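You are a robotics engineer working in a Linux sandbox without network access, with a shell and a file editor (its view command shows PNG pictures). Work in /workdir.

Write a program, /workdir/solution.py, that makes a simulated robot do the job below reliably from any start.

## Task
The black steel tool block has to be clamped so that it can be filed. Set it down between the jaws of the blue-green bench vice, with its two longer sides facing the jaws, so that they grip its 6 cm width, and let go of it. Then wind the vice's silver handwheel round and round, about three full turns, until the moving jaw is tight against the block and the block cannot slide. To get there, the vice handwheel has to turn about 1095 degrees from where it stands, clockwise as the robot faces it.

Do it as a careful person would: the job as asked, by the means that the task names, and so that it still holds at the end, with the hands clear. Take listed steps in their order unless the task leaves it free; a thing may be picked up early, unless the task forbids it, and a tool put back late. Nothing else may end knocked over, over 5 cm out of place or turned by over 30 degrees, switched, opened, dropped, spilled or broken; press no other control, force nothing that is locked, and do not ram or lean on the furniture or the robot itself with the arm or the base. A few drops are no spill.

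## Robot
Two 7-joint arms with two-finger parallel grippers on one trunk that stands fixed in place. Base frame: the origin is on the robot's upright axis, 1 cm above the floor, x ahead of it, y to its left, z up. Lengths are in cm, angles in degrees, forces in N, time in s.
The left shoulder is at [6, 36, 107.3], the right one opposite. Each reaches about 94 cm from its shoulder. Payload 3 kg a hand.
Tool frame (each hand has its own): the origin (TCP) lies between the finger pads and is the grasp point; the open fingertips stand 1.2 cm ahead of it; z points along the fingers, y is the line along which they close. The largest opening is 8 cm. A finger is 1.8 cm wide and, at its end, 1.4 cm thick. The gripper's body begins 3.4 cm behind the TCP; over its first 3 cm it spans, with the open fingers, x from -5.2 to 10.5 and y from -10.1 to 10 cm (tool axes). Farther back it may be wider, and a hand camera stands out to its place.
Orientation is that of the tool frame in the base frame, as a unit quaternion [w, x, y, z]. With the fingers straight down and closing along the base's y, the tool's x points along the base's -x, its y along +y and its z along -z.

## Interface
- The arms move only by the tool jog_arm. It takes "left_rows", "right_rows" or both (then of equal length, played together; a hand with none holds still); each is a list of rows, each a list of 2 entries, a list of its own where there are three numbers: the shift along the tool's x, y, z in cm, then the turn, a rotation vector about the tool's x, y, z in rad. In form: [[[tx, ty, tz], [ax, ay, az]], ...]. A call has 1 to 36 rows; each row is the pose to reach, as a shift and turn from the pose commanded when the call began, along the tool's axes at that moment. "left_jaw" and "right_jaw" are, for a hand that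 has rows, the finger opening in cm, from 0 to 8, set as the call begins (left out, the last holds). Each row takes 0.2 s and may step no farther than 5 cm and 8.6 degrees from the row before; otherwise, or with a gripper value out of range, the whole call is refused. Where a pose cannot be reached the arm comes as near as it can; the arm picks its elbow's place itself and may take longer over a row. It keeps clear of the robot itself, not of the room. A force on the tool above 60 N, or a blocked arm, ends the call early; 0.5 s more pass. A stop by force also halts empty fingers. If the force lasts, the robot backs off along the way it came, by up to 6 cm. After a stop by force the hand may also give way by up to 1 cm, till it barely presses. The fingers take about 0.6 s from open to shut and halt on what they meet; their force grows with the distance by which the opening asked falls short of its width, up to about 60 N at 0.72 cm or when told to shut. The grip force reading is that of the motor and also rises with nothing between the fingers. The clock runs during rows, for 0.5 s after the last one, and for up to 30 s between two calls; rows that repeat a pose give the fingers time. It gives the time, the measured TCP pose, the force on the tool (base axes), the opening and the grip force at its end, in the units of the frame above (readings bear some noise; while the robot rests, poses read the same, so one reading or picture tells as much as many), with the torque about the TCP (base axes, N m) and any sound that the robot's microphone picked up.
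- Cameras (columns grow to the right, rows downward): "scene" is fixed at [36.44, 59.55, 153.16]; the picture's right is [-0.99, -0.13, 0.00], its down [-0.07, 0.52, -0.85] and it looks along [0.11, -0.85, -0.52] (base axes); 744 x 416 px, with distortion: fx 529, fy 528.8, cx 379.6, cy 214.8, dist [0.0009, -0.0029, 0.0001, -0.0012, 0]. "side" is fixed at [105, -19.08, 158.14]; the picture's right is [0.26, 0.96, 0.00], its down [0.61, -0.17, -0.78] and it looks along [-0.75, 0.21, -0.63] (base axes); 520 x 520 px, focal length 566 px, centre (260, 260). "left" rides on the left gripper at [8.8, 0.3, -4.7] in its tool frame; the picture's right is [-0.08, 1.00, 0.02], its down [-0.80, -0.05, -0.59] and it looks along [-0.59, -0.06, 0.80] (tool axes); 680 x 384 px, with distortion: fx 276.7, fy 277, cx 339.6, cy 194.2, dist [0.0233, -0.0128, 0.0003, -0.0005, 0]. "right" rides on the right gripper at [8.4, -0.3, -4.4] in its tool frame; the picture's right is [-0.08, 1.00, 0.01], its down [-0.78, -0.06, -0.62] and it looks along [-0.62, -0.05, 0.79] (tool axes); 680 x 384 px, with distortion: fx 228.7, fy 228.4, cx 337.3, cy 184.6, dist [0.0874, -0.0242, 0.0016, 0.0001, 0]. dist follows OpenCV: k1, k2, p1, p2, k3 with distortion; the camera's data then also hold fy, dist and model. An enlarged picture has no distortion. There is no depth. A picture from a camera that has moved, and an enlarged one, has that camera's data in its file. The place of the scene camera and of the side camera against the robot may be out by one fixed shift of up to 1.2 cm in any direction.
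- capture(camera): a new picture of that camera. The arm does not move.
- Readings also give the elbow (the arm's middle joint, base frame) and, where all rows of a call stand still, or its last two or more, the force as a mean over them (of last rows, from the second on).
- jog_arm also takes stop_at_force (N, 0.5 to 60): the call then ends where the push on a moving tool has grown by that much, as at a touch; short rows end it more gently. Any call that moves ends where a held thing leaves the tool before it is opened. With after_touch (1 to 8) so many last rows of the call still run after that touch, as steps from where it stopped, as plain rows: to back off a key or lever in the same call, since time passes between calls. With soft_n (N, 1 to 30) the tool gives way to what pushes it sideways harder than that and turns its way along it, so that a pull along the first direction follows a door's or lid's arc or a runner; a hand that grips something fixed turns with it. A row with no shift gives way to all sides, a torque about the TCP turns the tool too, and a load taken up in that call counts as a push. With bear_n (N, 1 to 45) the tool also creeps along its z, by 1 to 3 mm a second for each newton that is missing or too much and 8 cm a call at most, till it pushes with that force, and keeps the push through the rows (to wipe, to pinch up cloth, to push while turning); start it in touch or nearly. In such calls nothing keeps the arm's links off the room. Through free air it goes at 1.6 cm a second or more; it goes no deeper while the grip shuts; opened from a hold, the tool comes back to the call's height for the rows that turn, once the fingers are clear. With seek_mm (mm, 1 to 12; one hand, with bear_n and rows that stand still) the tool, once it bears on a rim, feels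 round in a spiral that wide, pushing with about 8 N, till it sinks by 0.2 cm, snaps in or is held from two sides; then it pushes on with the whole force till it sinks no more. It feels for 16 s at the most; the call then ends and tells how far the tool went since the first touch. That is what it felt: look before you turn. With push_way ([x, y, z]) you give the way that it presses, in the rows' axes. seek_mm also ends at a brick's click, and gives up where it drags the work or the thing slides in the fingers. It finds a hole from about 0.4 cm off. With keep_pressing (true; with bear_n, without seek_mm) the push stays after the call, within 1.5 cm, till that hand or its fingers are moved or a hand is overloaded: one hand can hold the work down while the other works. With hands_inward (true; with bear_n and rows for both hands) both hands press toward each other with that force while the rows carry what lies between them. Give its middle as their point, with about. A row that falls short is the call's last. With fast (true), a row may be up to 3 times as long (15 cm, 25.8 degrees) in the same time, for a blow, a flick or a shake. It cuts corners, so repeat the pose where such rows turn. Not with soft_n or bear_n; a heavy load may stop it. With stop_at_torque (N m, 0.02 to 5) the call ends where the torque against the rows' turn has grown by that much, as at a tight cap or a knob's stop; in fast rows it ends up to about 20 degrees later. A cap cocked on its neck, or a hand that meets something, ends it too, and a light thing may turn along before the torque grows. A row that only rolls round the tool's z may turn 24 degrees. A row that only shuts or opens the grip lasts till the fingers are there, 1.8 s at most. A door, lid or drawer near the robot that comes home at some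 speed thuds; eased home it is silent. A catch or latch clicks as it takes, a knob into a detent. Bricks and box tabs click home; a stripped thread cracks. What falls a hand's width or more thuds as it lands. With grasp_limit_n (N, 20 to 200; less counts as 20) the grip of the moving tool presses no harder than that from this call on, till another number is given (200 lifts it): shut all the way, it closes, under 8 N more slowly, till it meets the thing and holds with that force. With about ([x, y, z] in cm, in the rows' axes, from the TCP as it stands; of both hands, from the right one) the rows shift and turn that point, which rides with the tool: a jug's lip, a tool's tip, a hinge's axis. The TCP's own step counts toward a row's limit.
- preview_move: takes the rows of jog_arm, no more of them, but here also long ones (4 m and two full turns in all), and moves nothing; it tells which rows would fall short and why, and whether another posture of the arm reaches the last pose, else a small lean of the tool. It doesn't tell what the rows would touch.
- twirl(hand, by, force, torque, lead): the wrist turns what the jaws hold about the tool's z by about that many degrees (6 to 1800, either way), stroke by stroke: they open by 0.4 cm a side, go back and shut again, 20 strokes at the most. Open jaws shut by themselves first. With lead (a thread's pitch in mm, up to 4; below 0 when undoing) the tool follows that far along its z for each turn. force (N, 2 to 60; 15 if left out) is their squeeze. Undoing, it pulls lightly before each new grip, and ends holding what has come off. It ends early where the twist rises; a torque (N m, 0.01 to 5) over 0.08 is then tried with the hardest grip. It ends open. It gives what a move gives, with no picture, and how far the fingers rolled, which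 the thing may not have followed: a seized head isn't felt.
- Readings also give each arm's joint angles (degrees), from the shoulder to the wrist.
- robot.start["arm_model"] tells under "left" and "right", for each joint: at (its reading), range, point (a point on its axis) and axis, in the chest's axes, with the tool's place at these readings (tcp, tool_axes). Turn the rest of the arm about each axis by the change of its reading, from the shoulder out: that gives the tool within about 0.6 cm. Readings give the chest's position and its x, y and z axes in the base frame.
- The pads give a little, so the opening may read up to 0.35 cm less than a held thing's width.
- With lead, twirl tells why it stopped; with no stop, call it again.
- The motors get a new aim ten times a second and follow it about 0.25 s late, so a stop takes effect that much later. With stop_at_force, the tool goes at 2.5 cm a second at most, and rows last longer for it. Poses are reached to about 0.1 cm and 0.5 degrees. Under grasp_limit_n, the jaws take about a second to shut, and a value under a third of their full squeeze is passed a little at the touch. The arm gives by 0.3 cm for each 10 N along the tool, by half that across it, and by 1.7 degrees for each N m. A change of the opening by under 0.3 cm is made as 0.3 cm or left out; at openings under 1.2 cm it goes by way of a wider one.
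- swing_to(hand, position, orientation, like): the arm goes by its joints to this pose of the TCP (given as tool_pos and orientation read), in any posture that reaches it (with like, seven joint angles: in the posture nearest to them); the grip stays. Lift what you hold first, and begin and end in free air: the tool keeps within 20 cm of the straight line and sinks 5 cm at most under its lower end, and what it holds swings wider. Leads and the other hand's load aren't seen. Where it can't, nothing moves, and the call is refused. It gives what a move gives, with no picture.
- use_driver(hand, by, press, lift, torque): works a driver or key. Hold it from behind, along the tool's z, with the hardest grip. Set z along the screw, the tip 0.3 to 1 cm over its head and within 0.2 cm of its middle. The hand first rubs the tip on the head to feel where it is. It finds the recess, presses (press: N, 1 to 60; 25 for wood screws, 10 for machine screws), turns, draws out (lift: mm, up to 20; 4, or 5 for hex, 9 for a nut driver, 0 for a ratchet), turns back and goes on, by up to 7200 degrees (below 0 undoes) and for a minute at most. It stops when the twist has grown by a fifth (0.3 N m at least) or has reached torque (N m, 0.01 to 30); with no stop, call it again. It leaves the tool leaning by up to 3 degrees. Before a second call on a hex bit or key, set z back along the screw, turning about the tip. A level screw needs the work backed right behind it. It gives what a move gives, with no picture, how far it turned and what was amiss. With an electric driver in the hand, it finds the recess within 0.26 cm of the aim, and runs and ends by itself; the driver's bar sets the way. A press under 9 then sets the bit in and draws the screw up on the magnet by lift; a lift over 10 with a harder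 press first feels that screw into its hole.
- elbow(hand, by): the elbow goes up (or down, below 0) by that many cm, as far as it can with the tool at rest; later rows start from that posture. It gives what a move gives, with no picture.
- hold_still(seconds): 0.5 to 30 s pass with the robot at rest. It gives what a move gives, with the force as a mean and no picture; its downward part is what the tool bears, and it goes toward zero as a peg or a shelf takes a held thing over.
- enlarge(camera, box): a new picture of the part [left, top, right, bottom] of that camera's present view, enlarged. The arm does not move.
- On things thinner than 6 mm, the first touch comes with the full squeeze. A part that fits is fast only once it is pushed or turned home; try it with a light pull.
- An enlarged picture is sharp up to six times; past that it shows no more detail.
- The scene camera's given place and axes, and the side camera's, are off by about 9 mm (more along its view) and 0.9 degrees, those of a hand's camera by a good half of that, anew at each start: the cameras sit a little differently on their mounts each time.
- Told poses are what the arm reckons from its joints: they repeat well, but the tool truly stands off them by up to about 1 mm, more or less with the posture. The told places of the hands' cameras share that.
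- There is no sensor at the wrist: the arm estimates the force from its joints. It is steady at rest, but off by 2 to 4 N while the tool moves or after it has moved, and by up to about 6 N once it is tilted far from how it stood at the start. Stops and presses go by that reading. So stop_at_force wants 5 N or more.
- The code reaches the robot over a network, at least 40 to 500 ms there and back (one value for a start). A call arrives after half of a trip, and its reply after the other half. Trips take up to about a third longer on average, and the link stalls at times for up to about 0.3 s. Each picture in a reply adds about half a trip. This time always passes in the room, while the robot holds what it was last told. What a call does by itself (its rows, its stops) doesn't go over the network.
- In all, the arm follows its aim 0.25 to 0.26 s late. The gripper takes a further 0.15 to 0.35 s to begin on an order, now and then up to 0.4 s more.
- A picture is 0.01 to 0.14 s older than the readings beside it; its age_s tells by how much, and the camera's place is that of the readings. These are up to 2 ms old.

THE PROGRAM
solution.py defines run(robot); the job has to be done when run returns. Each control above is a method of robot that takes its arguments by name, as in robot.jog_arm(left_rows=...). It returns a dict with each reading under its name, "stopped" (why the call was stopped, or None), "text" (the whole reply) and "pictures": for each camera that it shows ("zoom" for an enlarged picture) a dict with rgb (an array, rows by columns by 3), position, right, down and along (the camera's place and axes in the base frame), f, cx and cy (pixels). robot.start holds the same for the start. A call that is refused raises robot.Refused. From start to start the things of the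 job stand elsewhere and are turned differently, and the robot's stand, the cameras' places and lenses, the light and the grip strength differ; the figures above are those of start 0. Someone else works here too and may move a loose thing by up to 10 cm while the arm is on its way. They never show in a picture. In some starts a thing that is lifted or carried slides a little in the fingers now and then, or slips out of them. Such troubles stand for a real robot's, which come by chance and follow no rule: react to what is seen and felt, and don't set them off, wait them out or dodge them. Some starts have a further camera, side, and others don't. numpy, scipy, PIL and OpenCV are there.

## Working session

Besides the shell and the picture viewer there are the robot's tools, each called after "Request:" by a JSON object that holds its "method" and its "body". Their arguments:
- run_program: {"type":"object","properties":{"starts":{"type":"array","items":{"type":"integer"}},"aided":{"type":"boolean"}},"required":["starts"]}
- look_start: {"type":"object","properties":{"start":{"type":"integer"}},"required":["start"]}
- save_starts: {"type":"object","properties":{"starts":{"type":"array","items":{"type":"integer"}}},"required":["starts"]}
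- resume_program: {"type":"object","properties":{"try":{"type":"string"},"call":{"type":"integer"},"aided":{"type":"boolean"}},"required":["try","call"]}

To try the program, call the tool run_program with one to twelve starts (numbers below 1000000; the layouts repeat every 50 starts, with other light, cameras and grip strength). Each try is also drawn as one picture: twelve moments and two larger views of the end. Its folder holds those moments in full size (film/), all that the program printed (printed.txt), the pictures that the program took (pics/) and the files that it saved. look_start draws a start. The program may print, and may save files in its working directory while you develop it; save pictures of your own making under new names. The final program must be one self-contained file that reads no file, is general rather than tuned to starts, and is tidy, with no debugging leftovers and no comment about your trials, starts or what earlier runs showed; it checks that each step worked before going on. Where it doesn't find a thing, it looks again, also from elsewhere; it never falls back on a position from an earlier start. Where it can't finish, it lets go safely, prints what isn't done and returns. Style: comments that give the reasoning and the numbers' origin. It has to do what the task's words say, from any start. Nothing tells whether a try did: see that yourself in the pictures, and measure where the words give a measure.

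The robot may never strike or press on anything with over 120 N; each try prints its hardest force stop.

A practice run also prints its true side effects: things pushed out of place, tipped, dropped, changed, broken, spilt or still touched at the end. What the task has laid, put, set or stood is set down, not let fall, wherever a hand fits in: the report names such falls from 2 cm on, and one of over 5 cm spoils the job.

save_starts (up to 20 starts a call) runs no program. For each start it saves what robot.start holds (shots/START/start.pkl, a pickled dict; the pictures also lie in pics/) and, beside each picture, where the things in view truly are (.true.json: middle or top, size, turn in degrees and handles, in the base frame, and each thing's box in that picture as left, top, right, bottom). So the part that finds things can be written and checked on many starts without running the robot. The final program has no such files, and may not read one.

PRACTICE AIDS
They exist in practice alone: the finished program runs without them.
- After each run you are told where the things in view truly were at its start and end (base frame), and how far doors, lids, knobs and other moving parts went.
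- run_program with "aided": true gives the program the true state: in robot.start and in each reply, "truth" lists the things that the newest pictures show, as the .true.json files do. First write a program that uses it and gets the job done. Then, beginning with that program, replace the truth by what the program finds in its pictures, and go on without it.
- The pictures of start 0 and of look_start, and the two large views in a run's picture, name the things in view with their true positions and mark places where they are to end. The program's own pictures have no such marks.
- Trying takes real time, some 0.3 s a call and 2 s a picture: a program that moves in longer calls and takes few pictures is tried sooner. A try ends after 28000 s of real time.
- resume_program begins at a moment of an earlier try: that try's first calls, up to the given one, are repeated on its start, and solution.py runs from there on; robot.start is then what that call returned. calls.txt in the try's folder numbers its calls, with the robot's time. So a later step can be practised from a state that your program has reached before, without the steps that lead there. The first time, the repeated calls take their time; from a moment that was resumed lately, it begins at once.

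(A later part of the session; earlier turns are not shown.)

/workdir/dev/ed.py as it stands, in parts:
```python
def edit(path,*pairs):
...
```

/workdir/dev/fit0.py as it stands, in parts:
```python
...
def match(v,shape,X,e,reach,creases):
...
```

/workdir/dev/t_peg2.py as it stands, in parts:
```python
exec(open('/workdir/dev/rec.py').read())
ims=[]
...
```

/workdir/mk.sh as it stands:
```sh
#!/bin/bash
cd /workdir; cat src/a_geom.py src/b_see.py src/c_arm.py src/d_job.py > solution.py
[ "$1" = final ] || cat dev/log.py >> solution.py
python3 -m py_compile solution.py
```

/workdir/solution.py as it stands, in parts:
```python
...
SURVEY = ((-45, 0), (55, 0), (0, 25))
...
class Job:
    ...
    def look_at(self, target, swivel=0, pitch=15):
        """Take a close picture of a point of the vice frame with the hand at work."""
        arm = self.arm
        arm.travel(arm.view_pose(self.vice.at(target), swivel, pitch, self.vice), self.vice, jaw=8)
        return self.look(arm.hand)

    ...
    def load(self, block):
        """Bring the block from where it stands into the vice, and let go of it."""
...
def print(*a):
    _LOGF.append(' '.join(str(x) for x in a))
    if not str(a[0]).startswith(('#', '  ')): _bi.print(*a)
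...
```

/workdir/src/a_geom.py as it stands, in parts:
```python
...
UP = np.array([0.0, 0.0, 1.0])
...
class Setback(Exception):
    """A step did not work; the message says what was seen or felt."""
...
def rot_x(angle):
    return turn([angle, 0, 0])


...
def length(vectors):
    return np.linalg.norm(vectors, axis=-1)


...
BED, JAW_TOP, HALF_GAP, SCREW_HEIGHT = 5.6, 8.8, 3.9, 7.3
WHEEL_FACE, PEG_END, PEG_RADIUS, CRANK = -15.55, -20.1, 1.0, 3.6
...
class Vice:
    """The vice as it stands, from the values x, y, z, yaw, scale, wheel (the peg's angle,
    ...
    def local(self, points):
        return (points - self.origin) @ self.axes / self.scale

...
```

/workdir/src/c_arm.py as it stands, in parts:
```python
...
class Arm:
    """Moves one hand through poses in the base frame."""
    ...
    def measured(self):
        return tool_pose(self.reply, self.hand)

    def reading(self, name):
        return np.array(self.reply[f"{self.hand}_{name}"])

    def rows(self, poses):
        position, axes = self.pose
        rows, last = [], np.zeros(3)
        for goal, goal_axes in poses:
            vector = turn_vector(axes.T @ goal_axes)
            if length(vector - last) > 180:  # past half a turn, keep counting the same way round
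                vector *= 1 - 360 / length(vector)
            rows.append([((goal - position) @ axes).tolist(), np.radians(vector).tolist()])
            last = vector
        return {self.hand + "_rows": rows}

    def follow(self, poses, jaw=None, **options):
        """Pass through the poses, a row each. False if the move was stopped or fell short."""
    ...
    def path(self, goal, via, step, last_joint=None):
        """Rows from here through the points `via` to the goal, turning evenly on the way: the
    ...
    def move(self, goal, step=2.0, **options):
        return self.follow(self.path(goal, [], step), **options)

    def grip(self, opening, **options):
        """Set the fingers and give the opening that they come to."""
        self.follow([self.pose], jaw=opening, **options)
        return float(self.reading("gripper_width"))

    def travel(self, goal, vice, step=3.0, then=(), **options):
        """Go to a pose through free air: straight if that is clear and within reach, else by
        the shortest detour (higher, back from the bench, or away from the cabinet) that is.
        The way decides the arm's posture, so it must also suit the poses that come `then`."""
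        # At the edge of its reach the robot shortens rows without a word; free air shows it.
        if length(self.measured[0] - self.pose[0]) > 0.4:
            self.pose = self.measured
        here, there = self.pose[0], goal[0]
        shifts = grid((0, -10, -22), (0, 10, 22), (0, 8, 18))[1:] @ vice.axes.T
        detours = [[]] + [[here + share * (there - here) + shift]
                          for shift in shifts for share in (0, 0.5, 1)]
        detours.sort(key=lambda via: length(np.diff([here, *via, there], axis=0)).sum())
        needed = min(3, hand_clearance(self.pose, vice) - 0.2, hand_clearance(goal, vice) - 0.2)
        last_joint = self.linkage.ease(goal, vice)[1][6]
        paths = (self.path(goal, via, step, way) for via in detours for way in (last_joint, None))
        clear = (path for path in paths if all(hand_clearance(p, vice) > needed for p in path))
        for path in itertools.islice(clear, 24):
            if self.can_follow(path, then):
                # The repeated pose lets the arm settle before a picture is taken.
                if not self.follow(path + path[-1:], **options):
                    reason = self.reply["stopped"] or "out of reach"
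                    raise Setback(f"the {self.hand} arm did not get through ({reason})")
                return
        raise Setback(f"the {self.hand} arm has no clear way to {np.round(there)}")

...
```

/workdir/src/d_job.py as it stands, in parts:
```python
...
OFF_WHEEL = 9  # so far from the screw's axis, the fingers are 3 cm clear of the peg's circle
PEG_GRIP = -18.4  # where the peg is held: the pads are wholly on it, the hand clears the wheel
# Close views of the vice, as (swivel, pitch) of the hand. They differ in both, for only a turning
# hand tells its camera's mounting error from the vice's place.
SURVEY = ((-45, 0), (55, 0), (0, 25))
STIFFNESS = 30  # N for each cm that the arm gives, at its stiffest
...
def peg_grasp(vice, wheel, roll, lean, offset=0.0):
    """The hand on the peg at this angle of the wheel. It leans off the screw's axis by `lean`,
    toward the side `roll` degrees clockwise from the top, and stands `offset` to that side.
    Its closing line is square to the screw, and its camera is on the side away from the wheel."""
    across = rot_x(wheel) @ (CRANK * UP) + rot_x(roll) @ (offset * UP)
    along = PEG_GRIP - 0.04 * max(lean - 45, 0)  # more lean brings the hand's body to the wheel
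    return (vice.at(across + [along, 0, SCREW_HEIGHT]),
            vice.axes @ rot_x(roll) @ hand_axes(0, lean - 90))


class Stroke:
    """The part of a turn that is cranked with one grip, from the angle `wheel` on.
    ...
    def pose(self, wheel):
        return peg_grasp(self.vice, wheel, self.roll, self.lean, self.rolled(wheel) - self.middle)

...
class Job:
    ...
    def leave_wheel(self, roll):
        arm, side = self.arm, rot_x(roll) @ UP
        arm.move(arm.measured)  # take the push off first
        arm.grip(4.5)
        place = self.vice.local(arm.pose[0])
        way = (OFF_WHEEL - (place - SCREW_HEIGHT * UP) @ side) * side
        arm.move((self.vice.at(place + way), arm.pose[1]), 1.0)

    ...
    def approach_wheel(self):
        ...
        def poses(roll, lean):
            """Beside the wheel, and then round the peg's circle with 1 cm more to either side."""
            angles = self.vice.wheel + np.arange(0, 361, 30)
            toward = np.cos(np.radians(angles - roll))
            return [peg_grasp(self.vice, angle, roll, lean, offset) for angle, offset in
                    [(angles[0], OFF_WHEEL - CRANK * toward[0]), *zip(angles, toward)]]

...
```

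```bash
cd /workdir && cat > dev/exp_stroke.py <<'EOF'

def run(robot):
    v = Vice([34.916, -66.39, 90.635, -49.177, 1.074, 0, 0])
    arm = Arm.__new__(Arm); arm.robot, arm.hand, arm.side, arm.reply = robot, 'left', 1, robot.start
    st = Stroke(v, 265.76, -120, 60); arm.pose = st.pose(st.begin)
    def rep(tag):
        T = {t['name']: t for t in robot.capture(camera='left').get('truth', [])}
        w = T.get('vice handwheel', {}).get('now', np.nan)
        q = v.local(arm.measured[0]) - [0, 0, SCREW_HEIGHT]
        off = rot_x(120) @ (q - rot_x(w if w == w else 0) @ (CRANK * UP))
        print(tag, 'true', w, 'off(close,side)', np.round(off[1:], 2), 'F(ax,close,side)', np.round(rot_x(120) @ (arm.reading('force') @ v.axes)), arm.reading('gripper_width'), arm.reading('gripper_force'))
    rep('begin')
    for a in np.linspace(st.begin, st.end + 7, 14)[1:]:
        arm.follow([st.pose(a)]); rep(f'{a:.0f}')
EOF
cat src/a_geom.py src/b_see.py src/c_arm.py src/d_job.py dev/exp_stroke.py > solution.py
```

```text
(no output)
```

Request:
{"method": "resume_program", "body": {"try": "025_start57", "call": 223, "aided": true}}

```text
start 57: the program ran to its end; ended at 242 s after 27 calls; force stops 0; side effects: vice screw is still touched; picture: runs/026_start57/film.png
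truly, at the start (base frame, cm): tool block middle [43.2, -42.6, 93.8], turned -30.0 degrees; vice jaws top [35.0, -66.3, 96.6], turned -139.0 degrees; vice handwheel middle [24.3, -54.0, 98.8], turned to -0.0 degrees (shut 0.0, open 360.0); vice jaw middle [30.9, -61.6, 98.4], slid to -0.0 (shut -1.6, open 2.7)
truly, at the end (base frame, cm): tool block middle [34.9, -66.3, 99.8], turned -139.0 degrees; vice jaws top [35.0, -66.3, 96.6], turned -139.0 degrees; vice handwheel middle [24.4, -53.9, 98.8], turned to 333.6 degrees (shut 0.0, open 360.0); vice jaw middle [31.3, -62.1, 98.4], slid to 0.6 (shut -1.6, open 2.7); wire brush middle [59.8, -55.4, 92.8], turned -173.0 degrees; oilstone middle [59.5, -40.2, 91.8], turned -147.0 degrees
truly, parts that move: vice handwheel turns from 0 (shut) to 360 (open) degrees: -0 at the start, -0 to 334.2 on the way, 333.6 at the end; vice jaw slides from -16 (shut) to 27 (open) mm: -0 at the start, -0 to 6 on the way, 6 at the end; finishing bench right drawer slides from 0 (shut) to 399 (open) mm: 0 at the start, 0 to 0 on the way, 0 at the end
begin true 261.8 off(close,side) [-0.22 -0.45] F(ax,close,side) [-2. -3.  1.] 2.13 18.2
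272 true 261.9 off(close,side) [-0.22 -0.44] F(ax,close,side) [2. 5. 2.] 2.13 18.0
279 true 263.6 off(close,side) [-0.22 -0.44] F(ax,close,side) [ 2. 11.  3.] 2.13 18.3
286 true 270.2 off(close,side) [-0.21 -0.36] F(ax,close,side) [-0. 11.  4.] 2.13 18.3
292 true 274.1 off(close,side) [-0.21 -0.29] F(ax,close,side) [ 1. 11.  7.] 2.13 17.5
299 true 286.2 off(close,side) [-0.07 -0.06] F(ax,close,side) [-2. 11. 13.] 2.17 18.2
306 true 295.7 off(close,side) [-0.22 -0.36] F(ax,close,side) [-2.  5. 12.] 2.13 17.5
312 true 298.8 off(close,side) [-0.22 -0.4 ] F(ax,close,side) [-4.  3. 17.] 2.13 17.5
319 true 304.9 off(close,side) [-0.2  -0.55] F(ax,close,side) [-2.  3. 16.] 2.13 18.1
325 true 314.6 off(close,side) [-0.24 -0.71] F(ax,close,side) [-3.  1. 12.] 2.09 17.3
332 true 323.3 off(close,side) [-0.16 -0.62] F(ax,close,side) [-3.  0. 14.] 2.09 16.4
339 true 329.6 off(close,side) [-0.21 -0.97] F(ax,close,side) [-3. -2. 10.] 1.98 20.3
345 true 333.6 off(close,side) [-0.09 -1.56] F(ax,close,side) [-1. -5. -2.] 1.22 1.3
352 true 333.6 off(close,side) [-0.19 -1.65] F(ax,close,side) [ -5. -13.   1.] 0.0 12.0
```

```bash
cd /workdir && grep -E 'read_wheel|approach_wheel \[' runs/024_start66/log.txt | head -3; grep -E 'grip_peg' runs/024_start66/log.txt | head -2 | cut -c1-120; cat > dev/exp_pad.py <<'EOF'

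def run(robot):
    v = Vice(VALUES)
    arm = Arm.__new__(Arm); arm.robot, arm.hand, arm.side, arm.reply = robot, 'left', 1, robot.start
    arm.pose = arm.measured
    class L: shoulder = np.array([6, 36, 107.3])
    arm.linkage = L
    for lean in (45, 60, 30):
        arm.move(peg_grasp(v, 0, 0, lean, 0))
        out = []
        for off in (-1.5, -1.25, -1.0, -0.75, -0.5, 0, 0.75, 1.0, 1.25, 1.5, 1.75):
            arm.move(peg_grasp(v, 0, 0, lean, off), 1.0)
            w = arm.grip(0, grasp_limit_n=20)
            q = v.local(arm.measured[0])[2] - SCREW_HEIGHT - CRANK
            out.append(f"{off}:{q:.2f} w{w}")
            arm.grip(3.4)
        print(lean, ' | '.join(out))
EOF
V=$(grep read_wheel runs/024_start66/log.txt | sed -n 2p | sed 's/.*read_wheel_and_jaw //'); cat src/a_geom.py src/b_see.py src/c_arm.py src/d_job.py > solution.py; sed "s/VALUES/$V/" dev/exp_pad.py >> solution.py
```

```text
    read_wheel_and_jaw [73.349, -12.821, 85.774, 0.951, 1.024, -0.484, -0.031]
    read_wheel_and_jaw [73.246, -12.674, 86.169, 1.02, 1.026, -0.402, -0.033]
    approach_wheel [0, 45]
#46 t100.2 grip_peg<crank l n1 p[54.37, -13.01, 97.4] F[1.6, 1.1, 1.9] w3.19/0.1 q[63, 23, -16, 110, -62, 31, 102]
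#47 t101.0 move<grip_peg<crank l n1 p[54.37, -12.99, 97.15] F[1.3, 1.7, 2.1] w3.19/0.1 q[63, 24, -16, 110, -62, 31, 102]
```

Request:
{"method": "resume_program", "body": {"try": "024_start66", "call": 46, "aided": true}}

```text
start 66: the program ran to its end; ended at 227 s after 102 calls; force stops 0; side effects: the hand isn't clear of vice screw; picture: runs/027_start66/film.png
truly, at the start (base frame, cm): tool block middle [75.2, 7.3, 89.3], turned -69.0 degrees; vice jaws top [73.2, -12.7, 92.0], turned -89.0 degrees; vice handwheel middle [57.7, -12.9, 94.1], turned to -0.0 degrees (shut 0.0, open 360.0); blast cabinet door middle [64.1, -62.3, 109.3], turned to 0.0 degrees (shut 0.0, open 110.0); oilstone middle [62.5, 13.2, 87.4], turned -79.0 degrees
truly, at the end (base frame, cm): tool block middle [73.2, -12.7, 95.0], turned -89.0 degrees; vice jaws top [73.2, -12.7, 92.0], turned -89.0 degrees; vice handwheel middle [57.7, -12.9, 94.1], turned to 0.0 degrees (shut 0.0, open 360.0); vice jaw middle [67.3, -12.8, 93.7], slid to 0.0 (shut -1.5, open 2.6); oilstone middle [62.5, 13.2, 87.4], turned -79.0 degrees; blast cabinet door middle [64.1, -62.3, 109.3], turned to 0.0 degrees (shut 0.0, open 110.0); wire brush middle [86.0, 15.0, 88.3], turned -92.0 degrees; finishing bench right drawer middle [80.6, 6.9, 73.4], slid to 0.0 (shut 0.0, open 38.1)
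truly, parts that move: vice handwheel turns from 0 (shut) to 360 (open) degrees: -0 at the start, -1 to 1.2 on the way, 0 at the end; blast cabinet door turns from 0 (shut) to 110 (open) degrees: 0 at the start, 0 to 0 on the way, 0 at the end; vice jaw slides from -15 (shut) to 26 (open) mm: -0 at the start, -0 to -0 on the way, 0 at the end; finishing bench right drawer slides from 0 (shut) to 381 (open) mm: 0 at the start, 0 to 0 on the way, 0 at the end; wire wheel brush turns from 0 (shut) to 360 (open) degrees: 0 at the start, 0 to 0 on the way, 0 at the end
45 -1.5:-1.59 w1.48 | -1.25:-1.23 w1.93 | -1.0:-1.02 w1.99 | -0.75:-0.78 w2.02 | -0.5:-0.52 w2.04 | 0:0.03 w2.04 | 0.75:0.79 w2.04 | 1.0:0.98 w2.04 | 1.25:1.26 w2.02 | 1.5:1.51 w2.02 | 1.75:1.76 w1.93
60 -1.5:-1.88 w0.0 | -1.25:-1.23 w1.88 | -1.0:-1.01 w1.96 | -0.75:-0.75 w2.02 | -0.5:-0.49 w2.04 | 0:-0.01 w2.04 | 0.75:0.77 w2.04 | 1.0:0.99 w2.04 | 1.25:1.25 w2.02 | 1.5:1.50 w2.02 | 1.75:1.74 w1.93
30 -1.5:-1.58 w1.57 | -1.25:-1.29 w1.9 | -1.0:-1.06 w1.99 | -0.75:-0.81 w2.02 | -0.5:-0.49 w2.04 | 0:0.02 w2.04 | 0.75:0.80 w2.04 | 1.0:0.97 w2.04 | 1.25:1.27 w2.02 | 1.5:1.47 w1.99 | 1.75:1.73 w1.9
```

```bash
cd /workdir && cat > /tmp/e3.py <<'EOF'
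import sys; sys.path.insert(0,'/workdir/dev')
from ed import edit
edit('src/c_arm.py',
'''        # At the edge of its reach the robot shortens rows without a word; free air shows it.
        if length(self.measured[0] - self.pose[0]) > 0.4:
            self.pose = self.measured
''','''        self.take_bearings()
''',
'''                    raise Setback(f"the {self.hand} arm did not get through ({reason})")
                return
''','''                    raise Setback(f"the {self.hand} arm did not get through ({reason})")
                return self.take_bearings()
''',
'''    def rows(self, poses):''','''    def take_bearings(self):
        """At the edge of its reach the robot shortens rows without a word. A hand at rest in free
        air is within 0.1 cm of its commanded pose, so that shows it."""
        if length(self.measured[0] - self.pose[0]) > 0.2:
            self.pose = self.measured

    def rows(self, poses):''')
edit('src/d_job.py',
'''PEG_GRIP = -18.4  # where the peg is held: the pads are wholly on it, the hand clears the wheel
''','''PEG_GRIP = -18.4  # where the peg is held: the pads are wholly on it, the hand clears the wheel
PAD_MIDDLE = 0.4  # the pads hold it from 0.7 cm behind the TCP to 1.5 cm ahead
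''',
'''rot_x(roll) @ (offset * UP)''','''rot_x(roll) @ ((PAD_MIDDLE + offset) * UP)''',
'''        arm, side = self.arm, rot_x(roll) @ UP
        arm.move(arm.measured)  # take the push off first
        arm.grip(4.5)
''','''        """Ease off the push, open the hand and draw it out to its side of the wheel."""
        arm, side = self.arm, rot_x(roll) @ UP
        for _ in range(3):
            arm.move((arm.pose[0] + arm.reading("force") / STIFFNESS, arm.pose[1]))
        arm.grip(4.5)
        arm.take_bearings()
''',
'''[(angles[0], OFF_WHEEL - CRANK * toward[0]), *zip(angles, toward)]]''',
'''[(angles[0], OFF_WHEEL - PAD_MIDDLE - CRANK * toward[0]), *zip(angles, toward)]]''')
EOF
python3 /tmp/e3.py && ./mk.sh
```

```text
(no output)
```

Request:
{"method": "run_program", "body": {"starts": [57,107,102]}}

```text
start 57: the program ran to its end; ended at 333 s after 224 calls; force stops 0; side effects: none; picture: runs/028_start57/film.png
truly, at the start (base frame, cm): tool block middle [43.2, -42.6, 93.8], turned -30.0 degrees; vice jaws top [35.0, -66.3, 96.6], turned -139.0 degrees; vice handwheel middle [24.3, -54.0, 98.8], turned to -0.0 degrees (shut 0.0, open 360.0); vice jaw middle [30.9, -61.6, 98.4], slid to -0.0 (shut -1.6, open 2.7)
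truly, at the end (base frame, cm): tool block middle [35.5, -67.1, 99.8], turned 41.0 degrees; vice jaws top [35.0, -66.3, 96.6], turned -139.0 degrees; vice handwheel middle [24.2, -54.1, 98.8], turned to 1098.2 degrees (shut 0.0, open 360.0); vice jaw middle [32.2, -63.1, 98.4], slid to 1.96 (shut -1.6, open 2.7); wire brush middle [59.8, -55.4, 92.8], turned -173.0 degrees; oilstone middle [59.5, -40.2, 91.8], turned -147.0 degrees
truly, parts that move: vice handwheel turns from 0 (shut) to 360 (open) degrees: -0 at the start, -0 to 1098.3 on the way, 1098.2 at the end; vice jaw slides from -16 (shut) to 27 (open) mm: -0 at the start, -0 to 19.6 on the way, 19.6 at the end; finishing bench right drawer slides from 0 (shut) to 399 (open) mm: 0 at the start, 0 to 0 on the way, 0 at the end
Looking again, since the block is not where it was.
The block is clamped; the handwheel has turned 1097 degrees.

start 107: the program ran to its end; ended at 321 s after 213 calls; force stops 0; side effects: none; picture: runs/028_start107/film.png
truly, at the start (base frame, cm): tool block middle [43.2, -42.6, 93.8], turned -30.0 degrees; vice jaws top [34.9, -66.3, 96.6], turned -139.0 degrees; vice handwheel middle [24.3, -54.0, 98.8], turned to -0.0 degrees (shut 0.0, open 360.0); vice jaw middle [30.9, -61.6, 98.4], slid to -0.0 (shut -1.6, open 2.7); wire brush middle [59.8, -55.4, 92.8], turned -173.0 degrees
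truly, at the end (base frame, cm): tool block middle [35.5, -67.2, 99.8], turned 41.0 degrees; vice jaws top [34.9, -66.3, 96.6], turned -139.0 degrees; vice handwheel middle [24.2, -54.1, 98.8], turned to 1099.8 degrees (shut 0.0, open 360.0); vice jaw middle [32.2, -63.1, 98.4], slid to 1.96 (shut -1.6, open 2.7); wire brush middle [59.8, -55.4, 92.8], turned -173.0 degrees; oilstone middle [59.5, -40.3, 91.8], turned -147.0 degrees
truly, parts that move: vice handwheel turns from 0 (shut) to 360 (open) degrees: -0 at the start, -0 to 1099.9 on the way, 1099.8 at the end; vice jaw slides from -16 (shut) to 27 (open) mm: -0 at the start, -0 to 19.6 on the way, 19.6 at the end; finishing bench right drawer slides from 0 (shut) to 399 (open) mm: 0 at the start, 0 to 0 on the way, 0 at the end
The block is clamped; the handwheel has turned 1100 degrees.

start 102: the program ran to its end; ended at 274 s after 170 calls; force stops 0; side effects: none; picture: runs/028_start102/film.png
truly, at the start (base frame, cm): tool block middle [50.5, 55.8, 93.0], turned 6.0 degrees; vice jaws top [61.6, 42.3, 95.8], turned -44.0 degrees; vice handwheel middle [50.3, 30.6, 98.0], turned to 0.0 degrees (shut 0.0, open 360.0); vice jaw middle [57.3, 37.8, 97.6], slid to 0.0 (shut -1.6, open 2.7)
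truly, at the end (base frame, cm): tool block middle [62.3, 42.9, 99.0], turned -44.0 degrees; vice jaws top [61.6, 42.3, 95.8], turned -44.0 degrees; vice handwheel middle [50.4, 30.5, 98.0], turned to 1100.0 degrees (shut 0.0, open 360.0); vice jaw middle [58.6, 39.2, 97.6], slid to 1.96 (shut -1.6, open 2.7); oilstone middle [32.0, 58.8, 91.0], turned -67.0 degrees
truly, parts that move: vice handwheel turns from 0 (shut) to 360 (open) degrees: 0 at the start, 0 to 1100.1 on the way, 1100 at the end; vice jaw slides from -16 (shut) to 27 (open) mm: 0 at the start, 0 to 19.6 on the way, 19.6 at the end; finishing bench right drawer slides from 0 (shut) to 397 (open) mm: 0 at the start, 0 to 0 on the way, 0 at the end; wire wheel brush turns from 0 (shut) to 360 (open) degrees: 0 at the start, 0 to 0 on the way, 0 at the end; blast cabinet door turns from 0 (shut) to 110 (open) degrees: 0 at the start, 0 to 0 on the way, 0 at the end
Looking again, since the block is not where it was.
The block is clamped; the handwheel has turned 1100 degrees.
```

```bash
cd /workdir && cat > dev/slips.py <<'EOF'
import re,glob,numpy as np
n=0;tot=0
for f in sorted(glob.glob('runs/0*/log.txt')):
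    if int(f[5:8])<int(__import__('sys').argv[1]): continue
    L=open(f).read().split('\n'); t0=None; out=[]
    for l in L:
        m=re.match(r'#(\d+) t([\d.]+) (\S+) [lr] n(\d+) p(\[.*?\]) F(\[.*?\]) w([\d.]+)/([\d.]+)',l)
        if not m: continue
        t=float(m[2]); p=np.array(eval(m[5])); w=float(m[7]); g=float(m[8])
        if m[3].startswith('grip<pick_up'): t0=t; p0=last=p; d=0; k=0; g0=g; continue
        if t0 is None: continue
        if 'carry' not in m[3]: out.append(f'ok({t-t0:.0f}s,g{g0:.0f})'); t0=None; continue
        d+=np.linalg.norm(p-last); last=p; k+=1
        if 'left the tool' in l or g<10 or w<2.5:
            out.append(f'SLIP(call{k} {t-t0:.1f}s {d:.0f}cm w{w} g{g0:.0f})'); t0=None
    if out: print(f[5:-8],*out)
EOF
python3 dev/slips.py 7
```

```text
007_start1 ok(12s,g54)
007_start2 ok(15s,g35)
007_start7 ok(14s,g44)
007_start9 ok(13s,g55)
012_start3 SLIP(call2 7.0s 40cm w2.5 g52)
012_start7 ok(13s,g44)
012_start9 ok(13s,g55) ok(7s,g55) ok(10s,g55) ok(10s,g55) ok(10s,g55) ok(10s,g55)
013_start2 ok(16s,g35)
013_start7 ok(14s,g44)
013_start9 ok(13s,g55)
014_start1 ok(12s,g49)
014_start17 ok(13s,g32)
014_start19 ok(14s,g61)
014_start31 ok(14s,g29)
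014_start36 ok(12s,g50)
014_start7 ok(14s,g44)
016_start51 ok(15s,g25)
016_start54 ok(15s,g52)
016_start55 ok(13s,g42)
016_start56 ok(15s,g60)
016_start58 ok(15s,g50)
016_start60 ok(13s,g40)
016_start61 SLIP(call2 3.6s 14cm w0.0 g37) ok(14s,g37)
016_start62 ok(19s,g50)
016_start63 SLIP(call2 3.5s 14cm w0.96 g42) ok(15s,g42)
016_start64 ok(14s,g28)
016_start65 ok(15s,g35)
016_start66 ok(14s,g31)
017_start36 ok(14s,g50)
017_start61 SLIP(call2 4.9s 24cm w0.0 g37) SLIP(call1 1.8s 8cm w0.0 g37) ok(14s,g37)
017_start66 ok(12s,g31)
018_start52 SLIP(call5 9.8s 30cm w3.55 g52) ok(11s,g52)
018_start57 ok(16s,g25)
018_start66 ok(13s,g31)
018_start68 ok(20s,g55)
018_start70 SLIP(call1 1.3s 6cm w0.0 g45) SLIP(call1 2.0s 9cm w0.0 g45) ok(14s,g45)
019_start36 SLIP(call1 1.5s 6cm w0.0 g50) ok(14s,g51)
019_start57 ok(16s,g26)
019_start66 SLIP(call1 1.3s 6cm w0.0 g31) SLIP(call1 1.5s 6cm w2.41 g31) SLIP(call1 1.6s 7cm w0.0 g31) SLIP(call1 1.5s 8cm w0.0 g31) SLIP(call1 1.5s 7cm w0.0 g31) ok(13s,g31)
023_start36 SLIP(call1 1.6s 7cm w0.0 g50) SLIP(call1 1.2s 6cm w0.0 g50) ok(14s,g50)
023_start52 ok(15s,g52)
023_start57 ok(17s,g25)
023_start66 ok(13s,g31)
024_start52 ok(15s,g52)
024_start57 ok(16s,g26)
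024_start66 ok(13s,g31)
025_start57 ok(17s,g26)
028_start102 ok(14s,g30)
028_start107 ok(18s,g21)
028_start57 ok(17s,g26)
```

```bash
cd /workdir && cp -r src dev/src_v3 && grep -E 'carry' runs/024_start66/log.txt | cut -c1-120; cat > dev/exp_drop.py <<'EOF'

_carry = Job.carry
_DROPS = []
def _drop_carry(self, block, flipped):
    if _DROPS: return _carry(self, block, flipped)
    _DROPS.append(1)
    arm, vice = self.arm, self.vice
    Y = YS[int(abs(self.robot.start['pictures']['scene']['f']) * 10) % len(YS)]
    tr = arm.travel; n = []
    def travel(goal, v, **k):
        n.append(1)
        if len(n) == 2:
            goal = goal[0] + vice.scale * Y * vice.axes[:, 1], goal[1]
            arm.move(goal); print('DROP at', Y); arm.grip(4.6); arm.travel = tr
        else: tr(goal, v, **k)
    arm.travel = travel
    try: return _carry(self, block, flipped)
    finally: arm.travel = tr
Job.carry = _drop_carry
if STOP:
    _lb = Job.locate_block
    def _locate(self, views):
        if not _DROPS: return _lb(self, views)
        for sw, p in SURVEY:
            with suppress(Setback): self.look_at((0, 10, 3), sw, p)
        raise KeyboardInterrupt
    Job.locate_block = _locate
    _r2 = run
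    def run(robot):
        try: _r2(robot)
        except KeyboardInterrupt: pass
EOF
./mk.sh; echo "YS = [5.6, 6.4, 7.2, 8.0, 8.8]; STOP = True" >> solution.py; cat dev/exp_drop.py >> solution.py
python3 - <<'EOF'
import pickle,glob
for s in range(0,40):
    try: st=pickle.load(open(f'/workdir/shots/{s}/start.pkl','rb'))
    except Exception as e: continue
    print(s,int(abs(st['pictures']['scene']['f'])*10)%5, end=' | ')
EOF
```

```text
    plan_carry ['right', 2, -12, True]
#20 t39.1 move<carry r n7 p[75.33, 7.29, 101.56] F[-1.3, 2.1, -10.2] w3.42/31.0 q[24, 51, 14, 53, -9, 65, -8]
#22 t41.0 travel<carry r n6 p[73.11, -1.33, 101.59] F[-0.9, 1.5, -10.5] w3.42/31.1 q[20, 34, 9, 81, -8, 53, 8]
#24 t43.0 travel<carry r n7 p[73.28, -12.68, 101.6] F[-0.5, 0.7, -10.3] w3.42/30.6 q[12, 26, 9, 95, -4, 48, -2]
#26 t44.0 move<carry r n1 p[73.29, -12.74, 101.61] F[-0.5, 1.4, -10.6] w3.42/30.6 q[11, 26, 9, 95, -4, 48, -2]
#27 t46.2 move<carry r n8 p[73.27, -12.72, 97.81] F[-2.7, 1.2, -9.9] w3.42/31.2 q[12, 28, 8, 97, -4, 44, -2]
#28 t48.6 move<carry r n12 p[73.26, -12.72, 97.17] F[-2.8, 1.0, -6.2] w3.42/30.9 q[12, 28, 8, 97, -4, 43, -2] stopped in
0 0 | 1 2 | 2 3 | 3 2 | 4 4 | 5 1 | 6 0 | 7 0 | 8 4 | 9 0 | 10 1 | 11 3 | 12 1 | 13 0 | 14 0 | 15 3 | 16 4 | 17 4 | 18 0 | 19 1 | 20 1 | 21 1 | 22 0 | 23 1 | 24 2 | 25 0 | 26 2 | 27 0 | 28 4 | 29 3 | 30 0 | 31 3 | 32 2 | 33 1 | 34 3 | 35 1 | 36 3 | 37 3 | 38 2 | 39 0 | 
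```

Request:
{"method": "run_program", "body": {"starts": [0,5,1,11,4], "aided": true}}

```text
start 0: the program ran to its end; ended at 74 s after 50 calls; force stops 0; side effects: tool block tipped; tool block was dropped, not set down; tool block was let fall 8 cm into its place; picture: runs/029_start0/film.png
truly, at the start (base frame, cm): tool block middle [67.1, 6.5, 90.2], turned -36.0 degrees; vice jaws top [64.0, -14.5, 92.9], turned -94.0 degrees; vice handwheel middle [48.3, -13.4, 95.1], turned to 0.0 degrees (shut 0.0, open 360.0); vice jaw middle [58.0, -14.1, 94.7], slid to 0.0 (shut -1.6, open 2.6); blast cabinet door middle [50.3, -63.7, 110.4], turned to 0.0 degrees (shut 0.0, open 110.0)
truly, at the end (base frame, cm): tool block middle [62.5, 3.3, 90.4], turned 106.0 degrees; vice jaws top [64.0, -14.5, 92.9], turned -94.0 degrees; vice handwheel middle [48.3, -13.4, 95.1], turned to -0.1 degrees (shut 0.0, open 360.0); vice jaw middle [58.0, -14.1, 94.7], slid to -0.0 (shut -1.6, open 2.6); wire brush middle [77.9, 14.3, 89.2], turned -73.0 degrees; rusty hub middle [91.4, -6.1, 89.9], turned -178.0 degrees; rusty hub middle [92.5, 4.2, 89.9], turned 57.0 degrees; to blast tray middle [92.7, 4.2, 88.4], turned -94.0 degrees; oilstone middle [59.8, 29.0, 88.3], turned -41.0 degrees; rusty hub middle [93.2, 14.6, 89.9], turned 177.0 degrees
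truly, parts that move: vice handwheel turns from 0 (shut) to 360 (open) degrees: 0 at the start, -0.1 to 0 on the way, -0.1 at the end; vice jaw slides from -16 (shut) to 26 (open) mm: 0 at the start, 0 to 0 on the way, -0 at the end; blast cabinet door turns from 0 (shut) to 110 (open) degrees: 0 at the start, 0 to 0 on the way, 0 at the end; wire wheel brush turns from 0 (shut) to 360 (open) degrees: 0 at the start, 0 to 0 on the way, 0 at the end; wire wheel motor switch turns from 0 (shut) to 90 (open) degrees: 0 at the start, 0 to 0 on the way, 0 at the end
Looking again, since the block is not where it was.
DROP at 5.6
Looking again, since the block is not between the fingers.

start 5: the program ran to its end; ended at 69 s after 52 calls; force stops 0; side effects: tool block tipped; tool block was dropped, not set down; tool block was let fall 8 cm into its place; picture: runs/029_start5/film.png
truly, at the start (base frame, cm): tool block middle [66.9, 11.5, 83.7], turned -111.0 degrees; vice jaws top [65.2, -13.2, 86.1], turned -91.0 degrees; vice handwheel middle [50.9, -13.0, 88.1], turned to -0.0 degrees (shut 0.0, open 360.0); oilstone middle [56.6, 11.1, 81.9], turned -96.0 degrees; wire wheel brush middle [82.9, 33.7, 95.9], turned to 0.0 degrees (shut 0.0, open 360.0); vice jaw middle [59.8, -13.1, 87.7], slid to -0.0 (shut -1.4, open 2.4); blast cabinet door middle [55.5, -58.5, 102.0], turned to 0.0 degrees (shut 0.0, open 110.0); wire brush middle [76.7, 14.0, 82.8], turned -77.0 degrees
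truly, at the end (base frame, cm): tool block middle [66.3, 7.9, 84.2], turned 81.0 degrees; vice jaws top [65.2, -13.2, 86.1], turned -91.0 degrees; vice handwheel middle [50.9, -13.0, 88.1], turned to -0.0 degrees (shut 0.0, open 360.0); vice jaw middle [59.8, -13.1, 87.7], slid to -0.0 (shut -1.4, open 2.4); wire brush middle [76.7, 14.0, 82.8], turned -77.0 degrees; oilstone middle [56.6, 11.1, 81.9], turned -96.0 degrees; rusty hub middle [89.8, -5.6, 83.4], turned -167.0 degrees; rusty hub middle [88.8, 3.7, 83.4], turned 69.0 degrees; to blast tray middle [89.0, 3.8, 82.1], turned -83.0 degrees; rusty hub middle [87.6, 13.1, 83.4], turned -172.0 degrees; finishing bench right drawer middle [72.5, 4.6, 69.1], slid to 0.0 (shut 0.0, open 35.0); wire wheel brush middle [82.9, 33.7, 95.9], turned to 0.0 degrees (shut 0.0, open 360.0); shop rag middle [104.5, 2.7, 81.0], its own corners [[110.9, -7.1, 81.0], [111.7, 11.4, 81.0], [98.7, 12.3, 81.0], [97.8, -6.3, 81.0]], 100% lying open; blast cabinet door middle [55.5, -58.5, 102.0], turned to 0.0 degrees (shut 0.0, open 110.0)
truly, parts that move: vice handwheel turns from 0 (shut) to 360 (open) degrees: -0 at the start, -0 to -0 on the way, -0 at the end; wire wheel brush turns from 0 (shut) to 360 (open) degrees: 0 at the start, 0 to 0 on the way, 0 at the end; vice jaw slides from -14 (shut) to 24 (open) mm: -0 at the start, -0 to -0 on the way, -0 at the end; blast cabinet door turns from 0 (shut) to 110 (open) degrees: 0 at the start, 0 to 0 on the way, 0 at the end; finishing bench right drawer slides from 0 (shut) to 350 (open) mm: 0 at the start, 0 to 0 on the way, 0 at the end; wire wheel motor switch turns from 0 (shut) to 90 (open) degrees: 0 at the start, 0 to 0 on the way, 0 at the end
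Looking again, since the block is not where it was.
DROP at 6.4
Looking again, since the block is not between the fingers.

start 1: the program ran to its end; ended at 73 s after 52 calls; force stops 0; side effects: tool block tipped; wire brush was pushed out of place; tool block was dropped, not set down; tool block was let fall 8 cm into its place; picture: runs/029_start1/film.png
truly, at the start (base frame, cm): tool block middle [54.0, -3.2, 80.6], turned 145.0 degrees; vice jaws top [62.5, -20.2, 83.0], turned -93.0 degrees; vice handwheel middle [48.5, -19.3, 85.0], turned to 0.0 degrees (shut 0.0, open 360.0); blast cabinet door middle [50.9, -64.1, 98.6], turned to 0.0 degrees (shut 0.0, open 110.0); oilstone middle [60.2, 6.9, 78.9], turned -89.0 degrees; wire brush middle [67.1, 1.3, 79.7], turned -110.0 degrees; vice jaw middle [57.2, -19.9, 84.6], slid to 0.0 (shut -1.4, open 2.3)
truly, at the end (base frame, cm): tool block middle [63.6, -5.1, 81.1], turned -123.0 degrees; vice jaws top [62.5, -20.2, 83.0], turned -93.0 degrees; vice handwheel middle [48.5, -19.3, 85.0], turned to -0.0 degrees (shut 0.0, open 360.0); vice jaw middle [57.2, -19.9, 84.6], slid to -0.0 (shut -1.4, open 2.3); wire brush middle [69.9, 8.7, 79.7], turned -119.0 degrees; oilstone middle [60.2, 6.9, 78.9], turned -89.0 degrees; rusty hub middle [86.7, -14.2, 80.3], turned 179.0 degrees; rusty hub middle [88.0, -5.1, 80.3], turned 55.0 degrees; to blast tray middle [88.1, -5.1, 79.0], turned -96.0 degrees; finishing bench right drawer middle [70.4, -3.1, 66.3], slid to 0.0 (shut 0.0, open 34.3); rusty hub middle [89.0, 4.1, 80.3], turned 174.0 degrees; wire wheel brush middle [82.0, 24.9, 92.6], turned to -0.0 degrees (shut 0.0, open 360.0); shop rag middle [101.7, -6.5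, 77.9], its own corners [[107.5, -16.4, 78.0], [109.2, 1.7, 78.0], [96.4, 3.2, 78.0], [94.8, -14.9, 78.0]], 100% lying open
truly, parts that move: vice handwheel turns from 0 (shut) to 360 (open) degrees: 0 at the start, 0 to 0 on the way, -0 at the end; blast cabinet door turns from 0 (shut) to 110 (open) degrees: 0 at the start, 0 to 0 on the way, 0 at the end; vice jaw slides from -14 (shut) to 23 (open) mm: 0 at the start, 0 to 0 on the way, -0 at the end; finishing bench right drawer slides from 0 (shut) to 343 (open) mm: 0 at the start, 0 to 0 on the way, 0 at the end; wire wheel brush turns from 0 (shut) to 360 (open) degrees: -0 at the start, -0 to -0 on the way, -0 at the end
Looking again, since the block is not where it was.
DROP at 7.2
Looking again, since the block is not between the fingers.

start 11: the program ran to its end; ended at 57 s after 35 calls; force stops 0; side effects: tool block was dropped, not set down; tool block was let fall 7 cm into its place; picture: runs/029_start11/film.png
truly, at the start (base frame, cm): tool block middle [57.7, 6.2, 94.7], turned -160.0 degrees; vice jaws top [69.6, -11.5, 97.5], turned -88.0 degrees; vice handwheel middle [53.4, -12.0, 99.7], turned to -0.0 degrees (shut 0.0, open 360.0); vice jaw middle [63.4, -11.7, 99.3], slid to -0.0 (shut -1.6, open 2.7)
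truly, at the end (base frame, cm): tool block middle [57.6, 6.3, 94.7], turned -158.0 degrees; vice jaws top [69.6, -11.5, 97.5], turned -88.0 degrees; vice handwheel middle [53.4, -12.0, 99.7], turned to -0.0 degrees (shut 0.0, open 360.0); vice jaw middle [63.4, -11.7, 99.3], slid to -0.0 (shut -1.6, open 2.7); wire brush middle [78.1, 18.9, 93.7], turned -92.0 degrees; rusty hub middle [96.8, -2.7, 94.4], turned -163.0 degrees; rusty hub middle [95.1, 7.8, 94.4], turned 73.0 degrees; to blast tray middle [95.3, 7.8, 92.9], turned -79.0 degrees; finishing bench right drawer middle [77.1, 8.9, 78.1], slid to 0.0 (shut 0.0, open 39.7); rusty hub middle [93.1, 18.3, 94.4], turned -168.0 degrees; oilstone middle [58.5, 31.8, 92.7], turned -69.0 degrees
truly, parts that move: vice handwheel turns from 0 (shut) to 360 (open) degrees: -0 at the start, -0 to -0 on the way, -0 at the end; vice jaw slides from -16 (shut) to 27 (open) mm: -0 at the start, -0 to -0 on the way, -0 at the end; finishing bench right drawer slides from 0 (shut) to 397 (open) mm: 0 at the start, 0 to 0 on the way, 0 at the end
Looking again, since the block is not between the fingers.

start 4: the program ran to its end; ended at 71 s after 37 calls; force stops 0; side effects: none; picture: runs/029_start4/film.png
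truly, at the start (base frame, cm): tool block middle [60.5, -7.7, 92.0], turned 131.0 degrees; vice jaws top [68.8, -22.6, 94.7], turned -97.0 degrees; vice handwheel middle [53.1, -20.8, 96.8], turned to -0.0 degrees (shut 0.0, open 360.0); blast cabinet door middle [52.9, -71.1, 112.2], turned to 0.0 degrees (shut 0.0, open 110.0)
truly, at the end (base frame, cm): tool block middle [67.3, -10.6, 92.0], turned -17.0 degrees; vice jaws top [68.8, -22.6, 94.7], turned -97.0 degrees; vice handwheel middle [53.1, -20.8, 96.8], turned to -0.0 degrees (shut 0.0, open 360.0); vice jaw middle [62.8, -21.9, 96.4], slid to -0.0 (shut -1.6, open 2.6); oilstone middle [69.4, 2.0, 90.0], turned -131.0 degrees; wire brush middle [86.2, 2.8, 91.0], turned -106.0 degrees; rusty hub middle [96.6, -15.4, 91.6], turned 179.0 degrees; rusty hub middle [98.1, -5.2, 91.6], turned 55.0 degrees; to blast tray middle [98.3, -5.2, 90.2], turned -97.0 degrees; rusty hub middle [99.3, 5.1, 91.6], turned 174.0 degrees
truly, parts that move: vice handwheel turns from 0 (shut) to 360 (open) degrees: -0 at the start, -0 to -0 on the way, -0 at the end; blast cabinet door turns from 0 (shut) to 110 (open) degrees: 0 at the start, 0 to 0 on the way, 0 at the end; vice jaw slides from -16 (shut) to 26 (open) mm: -0 at the start, -0 to -0 on the way, -0 at the end
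Looking again, since the right arm did not get through (stopped in row 29 (right hand): the held thing left the tool; the commanded pose is now the measured one).
```

```bash
cd /workdir && for s in 11 4; do grep -A8 'grip<pick_up' runs/029_start$s/log.txt | cut -c1-330; echo; done; for s in 0 5 1; do grep TRUE runs/029_start$s/log.txt | tail -1; done; grep -h -A1 'grip<pick_up' runs/019_start66/log.txt runs/023_start36/log.txt runs/018_start70/log.txt| grep carry | cut -c1-250
```

```text
#19 t39.4 grip<pick_up r n1 p[57.62, 6.25, 96.96] F[-1.7, -1.8, 1.1] w3.54/51.9 q[29, 27, 12, 97, -6, 56, 46] |loc[-10.72, 16.77, -2.26] d[-0.09, -0.0, 0.03] a0.2 Fv[-2.0, -2.0, 1.0]
#20 t41.7 move<carry r n8 p[57.67, 6.32, 106.95] F[0.8, 0.3, -0.3] w0.21/0.0 q[29, 22, 12, 90, -4, 69, 44] stopped in row 8 (right hand): the held thing left the tool; the commanded pose is now the measured one |loc[-10.67, 16.84, 7.04] d[-0.04, 0.07, -0.57] a0.4 Fv[1.0, 0.0, -0.0]
#21 t43.2 grip<let_go r n1 p[57.67, 6.32, 106.96] F[0.9, 0.3, -0.1] w6.14/0.0 q[29, 22, 12, 90, -4, 69, 44] |loc[-10.67, 16.84, 7.04] d[0.0, 0.0, 0.01] a0.0 Fv[1.0, 0.0, -0.0]
#22 t44.4 move<let_go r n2 p[57.64, 6.31, 110.95] F[-0.2, 1.5, -0.6] w6.14/0.1 q[29, 21, 12, 85, -4, 74, 44] |loc[-10.7, 16.83, 10.76] d[-0.03, -0.01, 0.06] a0.0 Fv[-0.0, 2.0, -1.0]
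Looking again, since the block is not between the fingers.
#24 capture look<look_round right TRUE block [57.6, 6.3, 94.7] -158.0 0 wheel -0.0
#25 capture look<look_round left TRUE block [57.6, 6.3, 94.7] -158.0 0 wheel -0.0
#28 t49.2 travel<look_at r n11 p[70.11, -5.16, 112.25] F[-1.0, 0.9, -0.2] w8.0/0.0 q[14, 32, 18, 67, -9, 82, -44] |loc[0.59, 5.84, 11.97] d[-0.0, -0.03, -0.02] a0.2 Fv[-1.0, 1.0, -0.0]
#29 capture look<look_at<_locate right TRUE block [57.6, 6.3, 94.7] -158.0 0 wheel -0.0

#19 t43.7 grip<pick_up r n1 p[60.6, -7.89, 94.07] F[0.5, -0.3, 5.4] w3.44/39.0 q[29, 20, -2, 112, 1, 48, 98] |loc[-9.56, 13.18, -2.26] d[0.03, -0.01, -0.02] a0.2 Fv[1.0, -0.0, 5.0]
#20 t46.0 move<carry r n7 p[60.54, -7.92, 104.42] F[1.7, 0.4, -13.4] w3.44/38.8 q[29, 12, -2, 106, 0, 61, 99] |loc[-9.61, 13.15, 7.63] d[-0.03, -0.04, 0.0] a0.3 Fv[2.0, 1.0, -13.0]
#22 t52.9 travel<travel r n36 p[67.52, -10.46, 104.44] F[-0.5, 1.4, 0.9] w0.0/28.2 q[7, 23, 18, 92, -8, 66, -124] heard: thud stopped in row 29 (right hand): the held thing left the tool; the commanded pose is now the measured one |loc[-2.7, 11.52, 7.65] d[-2.84, 0.56, 0.04] a88.9 Fv[-1.0, 1.0, 1.0]
#23 t54.5 grip<let_go r n1 p[67.52, -10.49, 104.46] F[-0.3, 1.5, 0.4] w6.1/0.0 q[7, 23, 18, 93, -8, 66, -124] |loc[-2.7, 11.49, 7.67] d[0.0, -0.03, 0.02] a0.0 Fv[-0.0, 1.0, 0.0]
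#24 t55.9 move<let_go r n2 p[67.52, -10.47, 107.61] F[0.9, -0.4, -0.7] w6.1/0.0 q[7, 22, 19, 90, -8, 70, -125] |loc[-2.7, 11.51, 10.68] d[0.0, -0.01, -0.02] a0.1 Fv[1.0, -0.0, -1.0]
Looking again, since the right arm did not get through (stopped in row 29 (right hand): the held thing left the tool; the commanded pose is now the measured one).
#26 capture look<look_round right TRUE block [67.3, -10.6, 92.0] -17.0 0 wheel -0.0
#27 capture look<look_round left TRUE block [67.3, -10.6, 92.0] -17.0 0 wheel -0.0
#30 t61.8 travel<look_at r n12 p[70.8, -12.93, 110.84] F[-0.1, 1.1, 0.6] w8.01/0.0 q[14, 25, 7, 79, -3, 77, -44] |loc[0.69, 9.54, 13.77] d[0.02, 0.03, -0.03] a0.2 Fv[-0.0, 1.0, 1.0]

#50 capture look<look_at<_locate right TRUE block [62.5, 3.3, 90.4] 106.0 124 wheel -0.1
#52 capture look<look_at<_locate left TRUE block [66.3, 7.9, 84.2] 81.0 90 wheel -0.0
#52 capture look<look_at<_locate right TRUE block [63.6, -5.1, 81.1] -123.0 90 wheel -0.0
#20 t40.3 move<carry r n7 p[75.31, 7.34, 97.78] F[-2.5, 1.5, -0.3] w0.0/24.2 q[24, 52, 14, 57, -9, 60, -8] stopped in row 5 (right hand): the held thing left the tool; the commanded pose is now the measured one
#35 t58.9 move<carry r n7 p[75.11, 7.29, 97.71] F[-1.3, -0.7, -0.5] w2.41/0.2 q[20, 53, 24, 58, -32, 62, -132] stopped in row 5 (right hand): the held thing left the tool; the commanded pose is now the measured one
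#50 t74.1 move<carry r n7 p[75.16, 7.42, 98.81] F[-0.6, 0.1, 1.0] w0.0/23.2 q[21, 53, 24, 56, -31, 64, -132] stopped in row 6 (right hand): the held thing left the tool; the commanded pose is now the measured one
#65 t89.8 move<carry r n7 p[75.3, 7.51, 99.02] F[-1.1, 1.3, -0.8] w0.0/24.1 q[11, 54, 36, 60, -29, 59, -182] stopped in row 6 (right hand): the held thing left the tool; the commanded pose is now the measured one
#120 t133.3 move<carry l n7 p[75.57, 7.55, 98.59] F[-0.2, 0.9, 1.0] w0.0/24.0 q[12, 35, 14, 86, -18, 47, -147] stopped in row 5 (left hand): the held thing left the tool; the commanded pose is now the measured one
#135 t148.8 move<carry l n7 p[75.69, 7.52, 101.71] F[0.4, 1.6, -9.9] w3.42/31.2 q[14, 28, 10, 97, -31, 31, -135]
#20 t40.5 move<carry r n7 p[58.4, 2.18, 93.87] F[0.1, 0.7, -0.7] w0.0/38.3 q[73, 36, -42, 96, 15, 63, 115] stopped in row 6 (right hand): the held thing left the tool; the commanded pose is now the measured one
#35 t59.1 move<carry r n7 p[58.35, 2.2, 92.55] F[-0.6, 0.0, -0.2] w0.0/38.3 q[49, 32, -12, 94, -5, 64, -46] stopped in row 5 (right hand): the held thing left the tool; the commanded pose is now the measured one
#50 t74.8 move<carry r n7 p[58.33, 2.06, 96.44] F[0.0, 0.3, -11.3] w3.2/50.2 q[49, 29, -12, 92, -6, 69, -46]
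#31 t45.4 move<carry l n7 p[55.89, 9.08, 88.31] F[1.2, -1.7, -1.7] w0.0/34.7 q[13, 20, 15, 124, -8, 38, -60] stopped in row 5 (left hand): the held thing left the tool; the commanded pose is now the measured one
#46 t62.1 move<carry l n7 p[55.72, 8.96, 91.83] F[-0.1, -0.7, -0.7] w0.0/35.3 q[7, 16, 22, 123, -9, 42, -103] stopped in row 7 (left hand): the held thing left the tool; the commanded pose is now the measured one
#61 t77.5 move<carry l n7 p[55.37, 8.87, 91.75] F[-0.5, -0.3, -14.2] w3.08/45.3 q[6, 16, 24, 124, -10, 42, -105]
```

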